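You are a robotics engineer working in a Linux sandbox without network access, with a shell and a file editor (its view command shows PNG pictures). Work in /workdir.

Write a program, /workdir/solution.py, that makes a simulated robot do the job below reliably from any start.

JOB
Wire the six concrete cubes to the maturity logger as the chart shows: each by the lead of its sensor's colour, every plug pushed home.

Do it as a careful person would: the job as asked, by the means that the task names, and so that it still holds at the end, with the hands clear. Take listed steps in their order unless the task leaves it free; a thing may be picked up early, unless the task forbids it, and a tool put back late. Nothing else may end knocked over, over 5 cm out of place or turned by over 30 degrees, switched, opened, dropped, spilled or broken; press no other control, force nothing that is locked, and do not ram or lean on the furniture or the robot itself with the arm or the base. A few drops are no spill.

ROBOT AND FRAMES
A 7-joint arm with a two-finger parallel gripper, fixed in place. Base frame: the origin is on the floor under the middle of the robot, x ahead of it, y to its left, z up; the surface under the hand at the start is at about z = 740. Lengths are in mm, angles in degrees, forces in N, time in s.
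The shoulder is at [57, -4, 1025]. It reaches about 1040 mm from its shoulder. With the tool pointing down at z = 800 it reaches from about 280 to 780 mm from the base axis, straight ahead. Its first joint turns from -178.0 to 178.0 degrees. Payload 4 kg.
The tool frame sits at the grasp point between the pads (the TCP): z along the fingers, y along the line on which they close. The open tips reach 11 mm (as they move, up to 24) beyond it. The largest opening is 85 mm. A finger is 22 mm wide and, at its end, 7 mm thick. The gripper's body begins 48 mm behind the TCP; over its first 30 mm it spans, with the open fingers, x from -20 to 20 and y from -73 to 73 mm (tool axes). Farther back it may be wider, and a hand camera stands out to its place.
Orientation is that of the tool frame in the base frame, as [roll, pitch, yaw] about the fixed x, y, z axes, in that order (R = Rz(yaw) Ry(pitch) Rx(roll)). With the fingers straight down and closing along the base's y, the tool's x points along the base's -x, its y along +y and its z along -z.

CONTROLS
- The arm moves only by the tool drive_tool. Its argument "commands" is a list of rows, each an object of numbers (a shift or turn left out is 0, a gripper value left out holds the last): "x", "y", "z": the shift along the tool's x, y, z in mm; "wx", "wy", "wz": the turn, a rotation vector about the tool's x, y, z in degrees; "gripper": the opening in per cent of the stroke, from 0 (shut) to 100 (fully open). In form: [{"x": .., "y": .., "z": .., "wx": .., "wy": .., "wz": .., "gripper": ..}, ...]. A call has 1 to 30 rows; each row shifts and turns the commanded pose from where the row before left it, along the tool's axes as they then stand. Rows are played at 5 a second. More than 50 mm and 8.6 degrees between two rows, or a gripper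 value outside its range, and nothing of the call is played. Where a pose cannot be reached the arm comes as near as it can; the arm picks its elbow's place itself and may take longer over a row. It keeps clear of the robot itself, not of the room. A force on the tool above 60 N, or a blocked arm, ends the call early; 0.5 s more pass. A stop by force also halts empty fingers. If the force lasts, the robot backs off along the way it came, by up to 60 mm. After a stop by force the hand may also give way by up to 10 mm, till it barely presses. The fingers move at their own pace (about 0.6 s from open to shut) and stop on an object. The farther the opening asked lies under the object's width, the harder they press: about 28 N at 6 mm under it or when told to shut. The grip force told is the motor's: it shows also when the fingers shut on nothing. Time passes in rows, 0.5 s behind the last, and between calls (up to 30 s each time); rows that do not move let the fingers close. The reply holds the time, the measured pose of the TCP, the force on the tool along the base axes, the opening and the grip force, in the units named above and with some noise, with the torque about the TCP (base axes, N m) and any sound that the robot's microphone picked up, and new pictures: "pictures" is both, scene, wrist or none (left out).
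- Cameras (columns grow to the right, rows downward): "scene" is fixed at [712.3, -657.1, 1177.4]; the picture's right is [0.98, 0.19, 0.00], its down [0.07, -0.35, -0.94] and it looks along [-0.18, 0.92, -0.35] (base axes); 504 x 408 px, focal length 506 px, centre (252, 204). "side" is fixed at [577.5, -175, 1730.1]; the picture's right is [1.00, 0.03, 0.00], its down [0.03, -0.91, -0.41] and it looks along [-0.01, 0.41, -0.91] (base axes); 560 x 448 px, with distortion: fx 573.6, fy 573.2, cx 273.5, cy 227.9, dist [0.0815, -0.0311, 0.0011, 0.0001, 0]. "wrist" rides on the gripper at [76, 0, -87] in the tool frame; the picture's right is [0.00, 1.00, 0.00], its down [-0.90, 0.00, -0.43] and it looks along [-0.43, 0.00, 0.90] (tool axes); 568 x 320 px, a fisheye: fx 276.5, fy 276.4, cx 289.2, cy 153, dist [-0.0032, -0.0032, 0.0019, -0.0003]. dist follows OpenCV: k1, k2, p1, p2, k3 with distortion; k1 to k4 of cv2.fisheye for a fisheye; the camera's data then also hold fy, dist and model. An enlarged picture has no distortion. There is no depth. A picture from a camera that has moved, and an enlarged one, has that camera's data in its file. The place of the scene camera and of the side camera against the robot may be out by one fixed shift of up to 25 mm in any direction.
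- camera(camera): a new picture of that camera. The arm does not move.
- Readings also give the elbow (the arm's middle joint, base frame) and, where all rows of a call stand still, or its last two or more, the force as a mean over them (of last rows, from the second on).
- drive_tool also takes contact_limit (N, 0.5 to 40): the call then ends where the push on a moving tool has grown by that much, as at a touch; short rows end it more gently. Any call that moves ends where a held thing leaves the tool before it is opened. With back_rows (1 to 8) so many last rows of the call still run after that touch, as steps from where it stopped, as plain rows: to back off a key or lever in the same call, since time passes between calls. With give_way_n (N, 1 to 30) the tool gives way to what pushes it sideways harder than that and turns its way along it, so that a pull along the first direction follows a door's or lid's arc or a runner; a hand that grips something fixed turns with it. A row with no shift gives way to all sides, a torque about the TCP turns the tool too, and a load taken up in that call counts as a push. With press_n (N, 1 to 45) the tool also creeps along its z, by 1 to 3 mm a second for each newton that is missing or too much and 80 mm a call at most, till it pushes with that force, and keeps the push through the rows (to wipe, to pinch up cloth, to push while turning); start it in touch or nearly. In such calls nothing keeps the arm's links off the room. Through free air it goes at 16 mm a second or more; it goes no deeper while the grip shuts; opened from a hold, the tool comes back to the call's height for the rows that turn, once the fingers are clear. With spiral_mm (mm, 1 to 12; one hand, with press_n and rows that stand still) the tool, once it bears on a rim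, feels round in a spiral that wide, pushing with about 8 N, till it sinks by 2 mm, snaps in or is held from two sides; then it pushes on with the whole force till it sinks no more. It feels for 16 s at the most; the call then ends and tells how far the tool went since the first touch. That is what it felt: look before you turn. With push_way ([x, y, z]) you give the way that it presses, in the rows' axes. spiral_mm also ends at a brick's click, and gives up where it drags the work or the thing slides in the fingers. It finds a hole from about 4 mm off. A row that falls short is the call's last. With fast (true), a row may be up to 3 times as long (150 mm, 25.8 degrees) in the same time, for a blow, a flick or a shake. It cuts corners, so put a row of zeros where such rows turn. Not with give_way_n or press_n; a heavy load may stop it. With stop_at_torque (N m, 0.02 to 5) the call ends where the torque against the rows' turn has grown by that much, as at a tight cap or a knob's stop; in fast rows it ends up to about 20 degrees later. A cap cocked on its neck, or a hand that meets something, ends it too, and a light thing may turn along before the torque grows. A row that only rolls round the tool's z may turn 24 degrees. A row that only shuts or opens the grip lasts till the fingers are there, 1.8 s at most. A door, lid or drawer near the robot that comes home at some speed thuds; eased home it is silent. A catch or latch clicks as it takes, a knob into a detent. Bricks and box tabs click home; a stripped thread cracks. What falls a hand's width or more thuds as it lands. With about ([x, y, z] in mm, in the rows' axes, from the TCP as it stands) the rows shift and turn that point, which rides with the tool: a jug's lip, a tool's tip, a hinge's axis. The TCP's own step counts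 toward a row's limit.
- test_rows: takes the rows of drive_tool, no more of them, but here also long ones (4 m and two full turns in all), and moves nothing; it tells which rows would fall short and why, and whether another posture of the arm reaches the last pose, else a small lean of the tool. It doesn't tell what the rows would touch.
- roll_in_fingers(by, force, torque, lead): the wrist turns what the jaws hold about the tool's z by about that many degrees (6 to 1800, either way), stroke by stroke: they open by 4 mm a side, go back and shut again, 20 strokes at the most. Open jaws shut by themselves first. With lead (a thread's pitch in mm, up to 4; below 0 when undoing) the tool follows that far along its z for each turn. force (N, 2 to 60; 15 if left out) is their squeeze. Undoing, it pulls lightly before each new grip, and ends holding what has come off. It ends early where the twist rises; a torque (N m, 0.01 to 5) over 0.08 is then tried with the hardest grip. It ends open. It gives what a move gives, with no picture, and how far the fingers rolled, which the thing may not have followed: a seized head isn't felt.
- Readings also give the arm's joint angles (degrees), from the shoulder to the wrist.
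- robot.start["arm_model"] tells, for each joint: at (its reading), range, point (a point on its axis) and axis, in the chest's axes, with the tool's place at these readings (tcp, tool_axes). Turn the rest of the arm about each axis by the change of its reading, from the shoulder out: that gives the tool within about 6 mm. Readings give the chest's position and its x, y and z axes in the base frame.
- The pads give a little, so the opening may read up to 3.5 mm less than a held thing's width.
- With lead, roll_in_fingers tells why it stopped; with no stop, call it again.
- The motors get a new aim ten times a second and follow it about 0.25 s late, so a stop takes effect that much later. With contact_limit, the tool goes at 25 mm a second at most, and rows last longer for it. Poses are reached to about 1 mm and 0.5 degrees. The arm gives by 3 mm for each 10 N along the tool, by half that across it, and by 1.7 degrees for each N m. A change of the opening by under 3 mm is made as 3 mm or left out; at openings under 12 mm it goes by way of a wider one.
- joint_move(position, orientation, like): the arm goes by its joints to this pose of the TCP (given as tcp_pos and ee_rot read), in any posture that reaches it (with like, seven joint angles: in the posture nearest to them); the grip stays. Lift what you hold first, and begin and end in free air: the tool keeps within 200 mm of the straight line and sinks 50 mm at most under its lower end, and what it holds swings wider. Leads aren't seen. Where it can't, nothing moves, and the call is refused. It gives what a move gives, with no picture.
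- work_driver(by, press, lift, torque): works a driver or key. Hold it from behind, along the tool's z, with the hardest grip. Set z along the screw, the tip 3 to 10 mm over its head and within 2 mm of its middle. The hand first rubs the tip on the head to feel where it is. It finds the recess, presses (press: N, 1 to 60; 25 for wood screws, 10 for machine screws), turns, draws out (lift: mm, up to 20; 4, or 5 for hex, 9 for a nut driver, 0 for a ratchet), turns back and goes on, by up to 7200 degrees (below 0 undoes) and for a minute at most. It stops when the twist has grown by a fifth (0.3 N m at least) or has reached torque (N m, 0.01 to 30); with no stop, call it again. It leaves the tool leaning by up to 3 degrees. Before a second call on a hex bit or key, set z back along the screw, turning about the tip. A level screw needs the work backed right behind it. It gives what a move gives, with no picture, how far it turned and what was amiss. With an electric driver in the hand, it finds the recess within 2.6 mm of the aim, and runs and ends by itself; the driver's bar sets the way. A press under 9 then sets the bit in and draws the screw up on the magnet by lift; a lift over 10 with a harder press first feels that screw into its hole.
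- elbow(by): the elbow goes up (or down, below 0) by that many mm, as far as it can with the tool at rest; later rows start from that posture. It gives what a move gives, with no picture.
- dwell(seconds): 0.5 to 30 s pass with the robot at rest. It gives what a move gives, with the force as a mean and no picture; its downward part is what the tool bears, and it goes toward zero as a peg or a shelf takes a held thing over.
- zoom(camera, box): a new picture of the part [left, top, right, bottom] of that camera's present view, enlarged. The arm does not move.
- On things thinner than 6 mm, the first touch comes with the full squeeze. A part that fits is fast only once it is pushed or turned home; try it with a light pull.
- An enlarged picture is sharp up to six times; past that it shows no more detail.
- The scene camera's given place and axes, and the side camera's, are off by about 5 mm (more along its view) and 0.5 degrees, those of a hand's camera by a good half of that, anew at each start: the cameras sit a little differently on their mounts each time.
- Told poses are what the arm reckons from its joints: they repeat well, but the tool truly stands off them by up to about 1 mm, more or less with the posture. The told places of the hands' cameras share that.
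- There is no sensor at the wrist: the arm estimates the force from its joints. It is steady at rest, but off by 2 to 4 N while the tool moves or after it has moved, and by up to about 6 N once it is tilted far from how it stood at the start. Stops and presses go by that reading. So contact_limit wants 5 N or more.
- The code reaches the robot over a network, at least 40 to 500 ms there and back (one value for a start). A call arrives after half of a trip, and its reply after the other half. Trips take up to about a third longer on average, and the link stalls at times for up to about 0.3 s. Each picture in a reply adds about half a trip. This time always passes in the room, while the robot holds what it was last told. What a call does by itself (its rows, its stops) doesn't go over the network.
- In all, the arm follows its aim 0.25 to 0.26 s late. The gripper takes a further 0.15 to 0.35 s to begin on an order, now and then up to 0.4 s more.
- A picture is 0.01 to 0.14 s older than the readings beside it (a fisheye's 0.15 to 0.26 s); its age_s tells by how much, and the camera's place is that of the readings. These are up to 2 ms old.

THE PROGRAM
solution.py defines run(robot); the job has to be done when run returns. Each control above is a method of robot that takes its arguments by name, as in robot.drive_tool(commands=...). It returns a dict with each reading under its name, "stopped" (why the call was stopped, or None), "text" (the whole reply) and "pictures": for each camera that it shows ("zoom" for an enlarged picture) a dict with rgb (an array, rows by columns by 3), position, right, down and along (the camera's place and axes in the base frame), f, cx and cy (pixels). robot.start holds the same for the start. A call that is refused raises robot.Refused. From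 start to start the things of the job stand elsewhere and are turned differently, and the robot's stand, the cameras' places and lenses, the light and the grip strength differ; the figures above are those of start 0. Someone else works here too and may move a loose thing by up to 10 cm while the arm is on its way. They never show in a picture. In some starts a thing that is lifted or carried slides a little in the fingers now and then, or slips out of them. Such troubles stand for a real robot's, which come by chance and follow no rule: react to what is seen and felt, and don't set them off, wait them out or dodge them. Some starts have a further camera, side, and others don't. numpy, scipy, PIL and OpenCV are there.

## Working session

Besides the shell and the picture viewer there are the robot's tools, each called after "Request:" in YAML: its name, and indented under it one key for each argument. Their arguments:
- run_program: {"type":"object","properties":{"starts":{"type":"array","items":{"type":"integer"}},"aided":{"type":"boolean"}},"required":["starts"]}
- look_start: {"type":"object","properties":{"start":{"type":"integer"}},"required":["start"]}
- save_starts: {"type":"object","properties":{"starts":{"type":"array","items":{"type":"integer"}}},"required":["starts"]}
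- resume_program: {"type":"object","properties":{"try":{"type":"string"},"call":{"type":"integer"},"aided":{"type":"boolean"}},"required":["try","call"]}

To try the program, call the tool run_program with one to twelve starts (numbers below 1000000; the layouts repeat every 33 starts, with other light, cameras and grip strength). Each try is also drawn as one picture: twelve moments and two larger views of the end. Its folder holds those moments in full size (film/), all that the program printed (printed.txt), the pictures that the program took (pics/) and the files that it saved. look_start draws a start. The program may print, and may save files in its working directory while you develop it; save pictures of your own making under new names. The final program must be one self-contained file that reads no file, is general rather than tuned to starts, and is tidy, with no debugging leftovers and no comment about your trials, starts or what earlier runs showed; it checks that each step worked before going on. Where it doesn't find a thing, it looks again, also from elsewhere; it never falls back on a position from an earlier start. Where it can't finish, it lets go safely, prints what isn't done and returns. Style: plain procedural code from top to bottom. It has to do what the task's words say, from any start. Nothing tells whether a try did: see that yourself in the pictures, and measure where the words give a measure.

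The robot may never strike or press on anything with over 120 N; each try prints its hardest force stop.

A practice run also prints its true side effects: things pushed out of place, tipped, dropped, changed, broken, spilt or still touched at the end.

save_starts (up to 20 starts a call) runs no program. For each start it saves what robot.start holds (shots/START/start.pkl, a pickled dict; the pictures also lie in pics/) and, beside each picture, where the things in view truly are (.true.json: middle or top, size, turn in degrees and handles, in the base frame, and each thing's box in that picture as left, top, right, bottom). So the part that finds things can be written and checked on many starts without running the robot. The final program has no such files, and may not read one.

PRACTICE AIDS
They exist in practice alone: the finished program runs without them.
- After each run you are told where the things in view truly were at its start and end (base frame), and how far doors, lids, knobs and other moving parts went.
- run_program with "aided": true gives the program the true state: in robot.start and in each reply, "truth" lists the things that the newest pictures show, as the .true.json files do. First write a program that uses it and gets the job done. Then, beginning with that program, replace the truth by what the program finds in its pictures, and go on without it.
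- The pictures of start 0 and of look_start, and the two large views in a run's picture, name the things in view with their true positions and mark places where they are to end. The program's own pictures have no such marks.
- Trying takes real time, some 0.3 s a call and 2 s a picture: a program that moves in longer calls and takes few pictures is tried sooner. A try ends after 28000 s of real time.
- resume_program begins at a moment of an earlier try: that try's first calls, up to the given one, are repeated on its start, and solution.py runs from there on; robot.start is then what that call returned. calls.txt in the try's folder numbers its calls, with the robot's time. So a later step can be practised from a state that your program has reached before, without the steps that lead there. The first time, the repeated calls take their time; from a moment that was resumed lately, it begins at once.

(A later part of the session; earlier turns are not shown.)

View /workdir/dev/b.png

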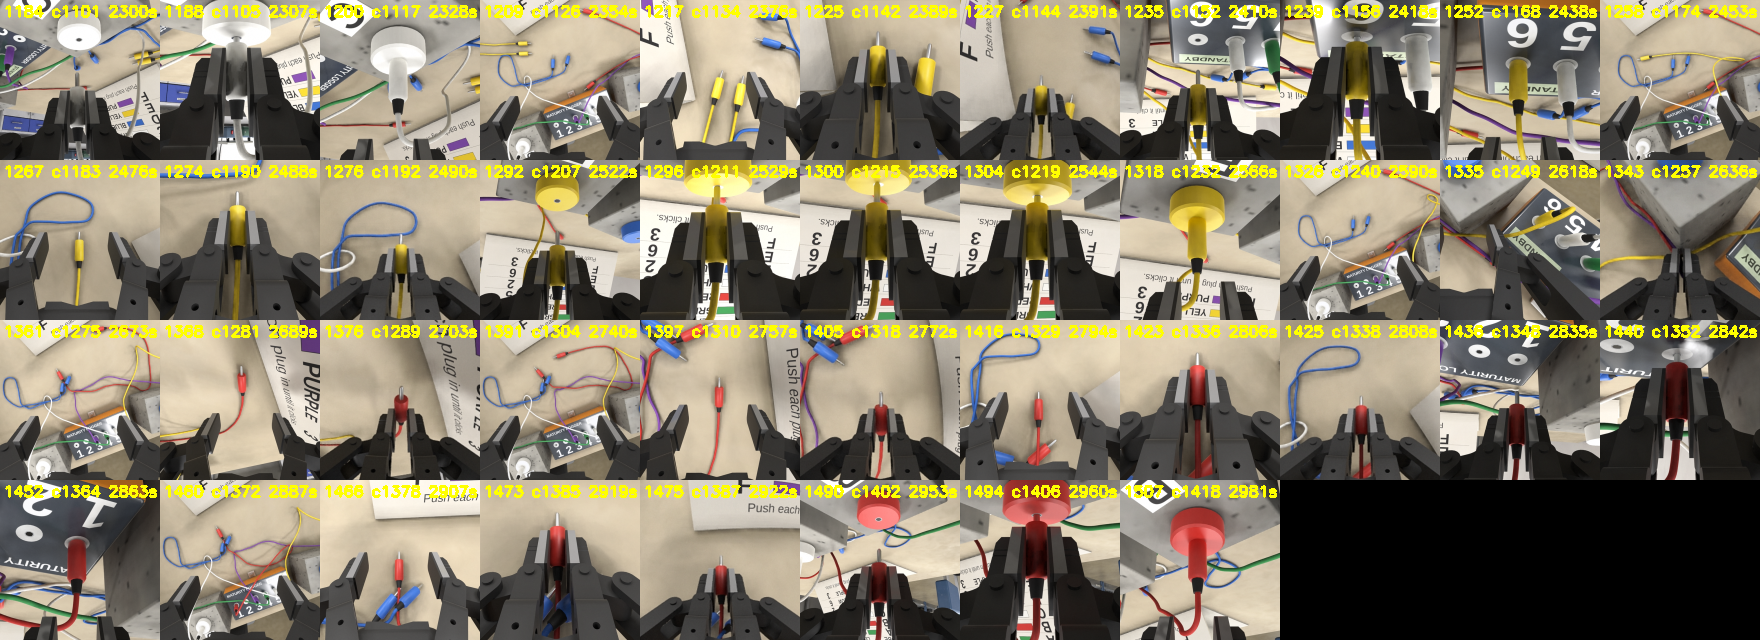

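View /workdir/dev/c.png

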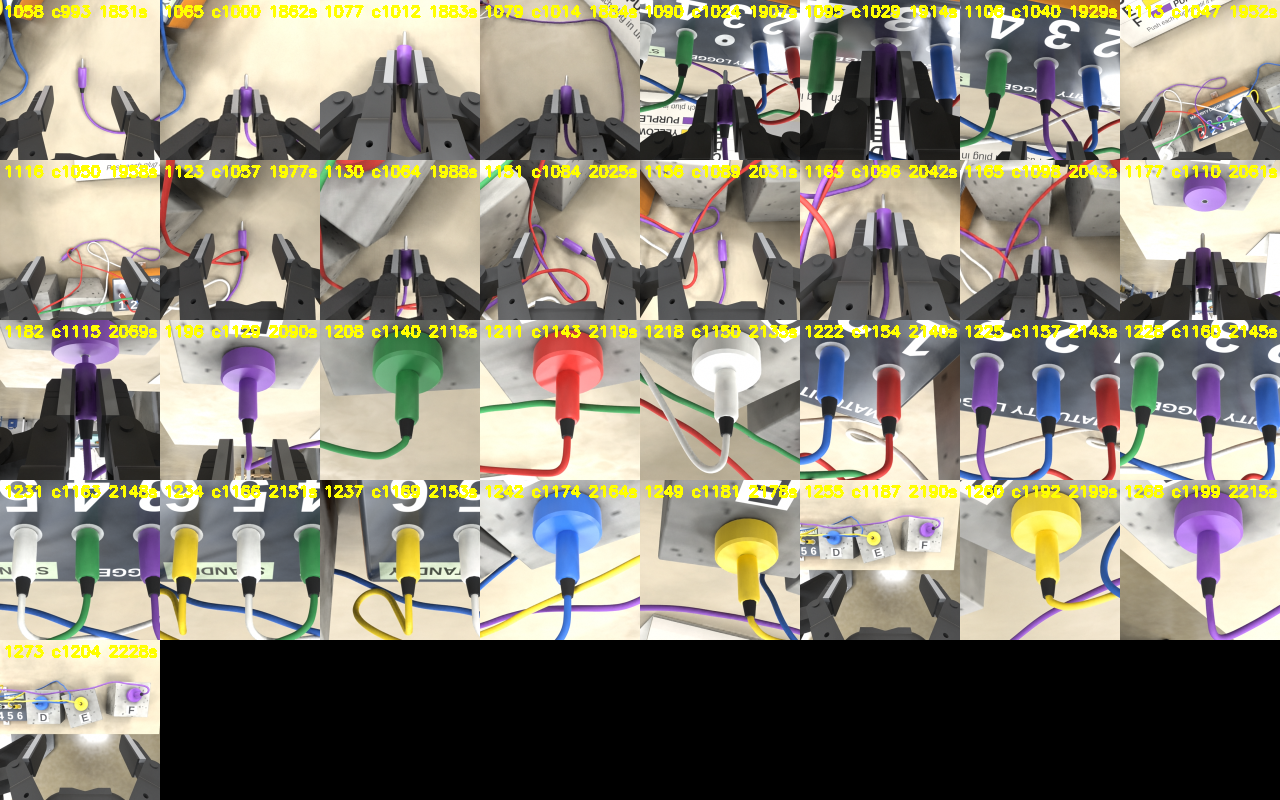

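View /workdir/dev/a.png

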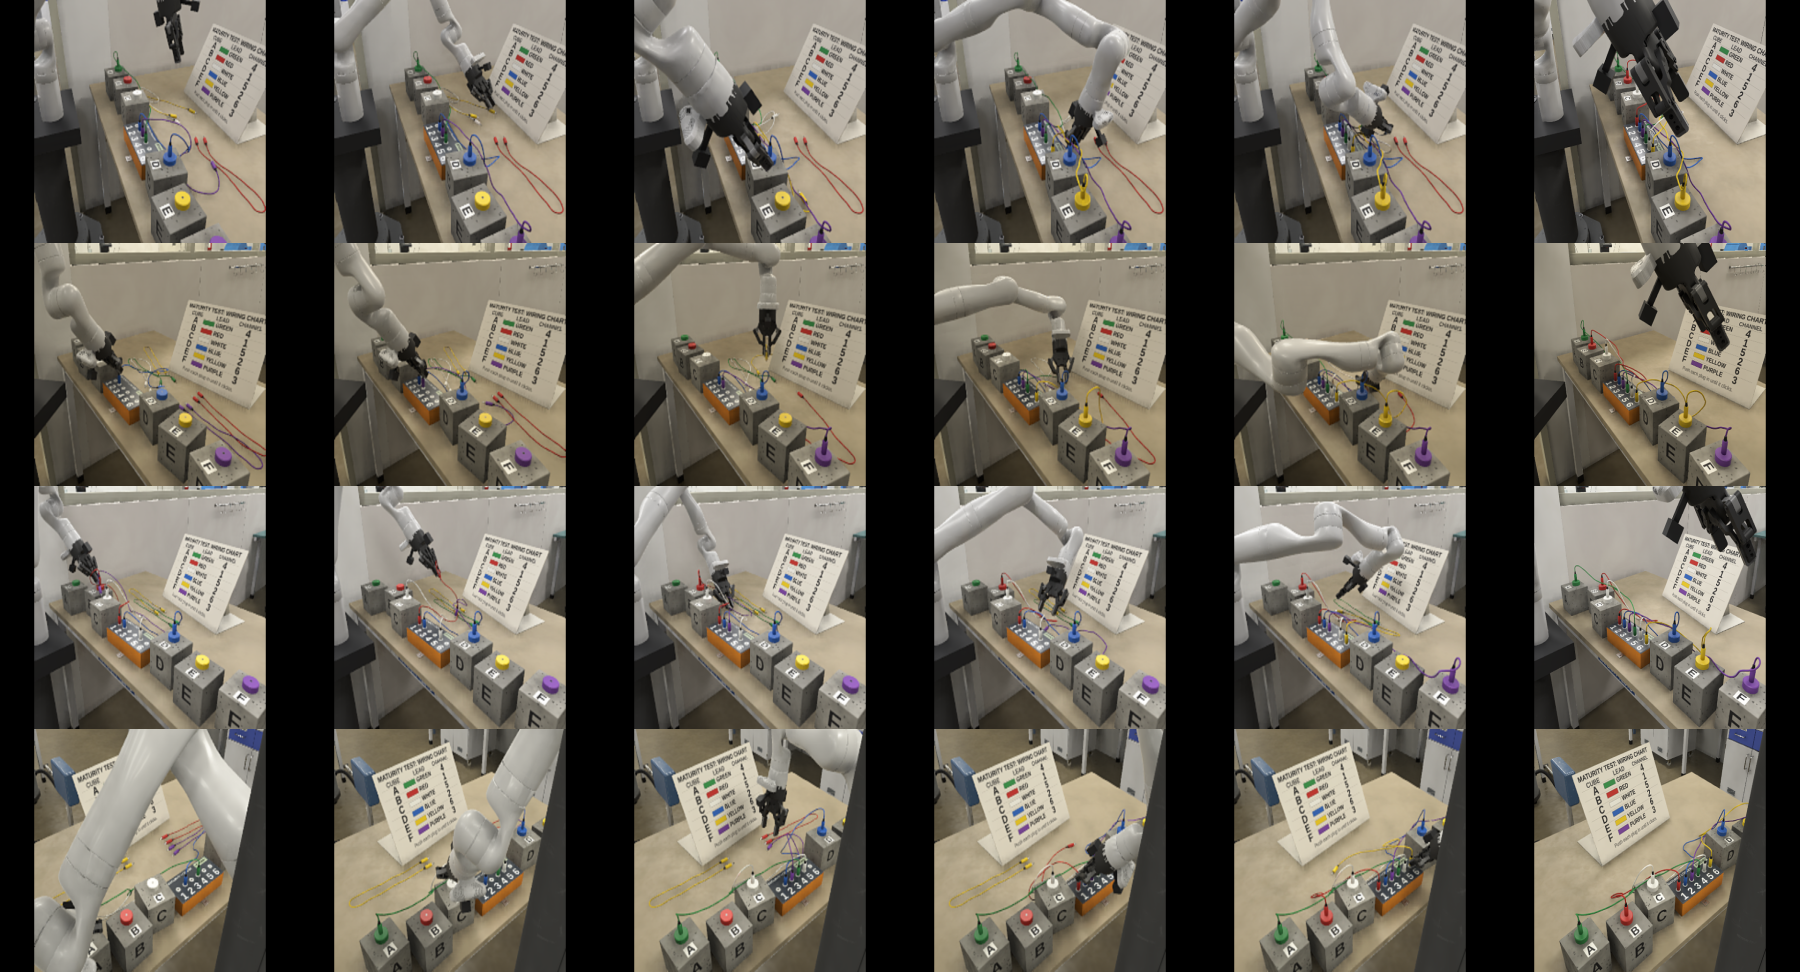

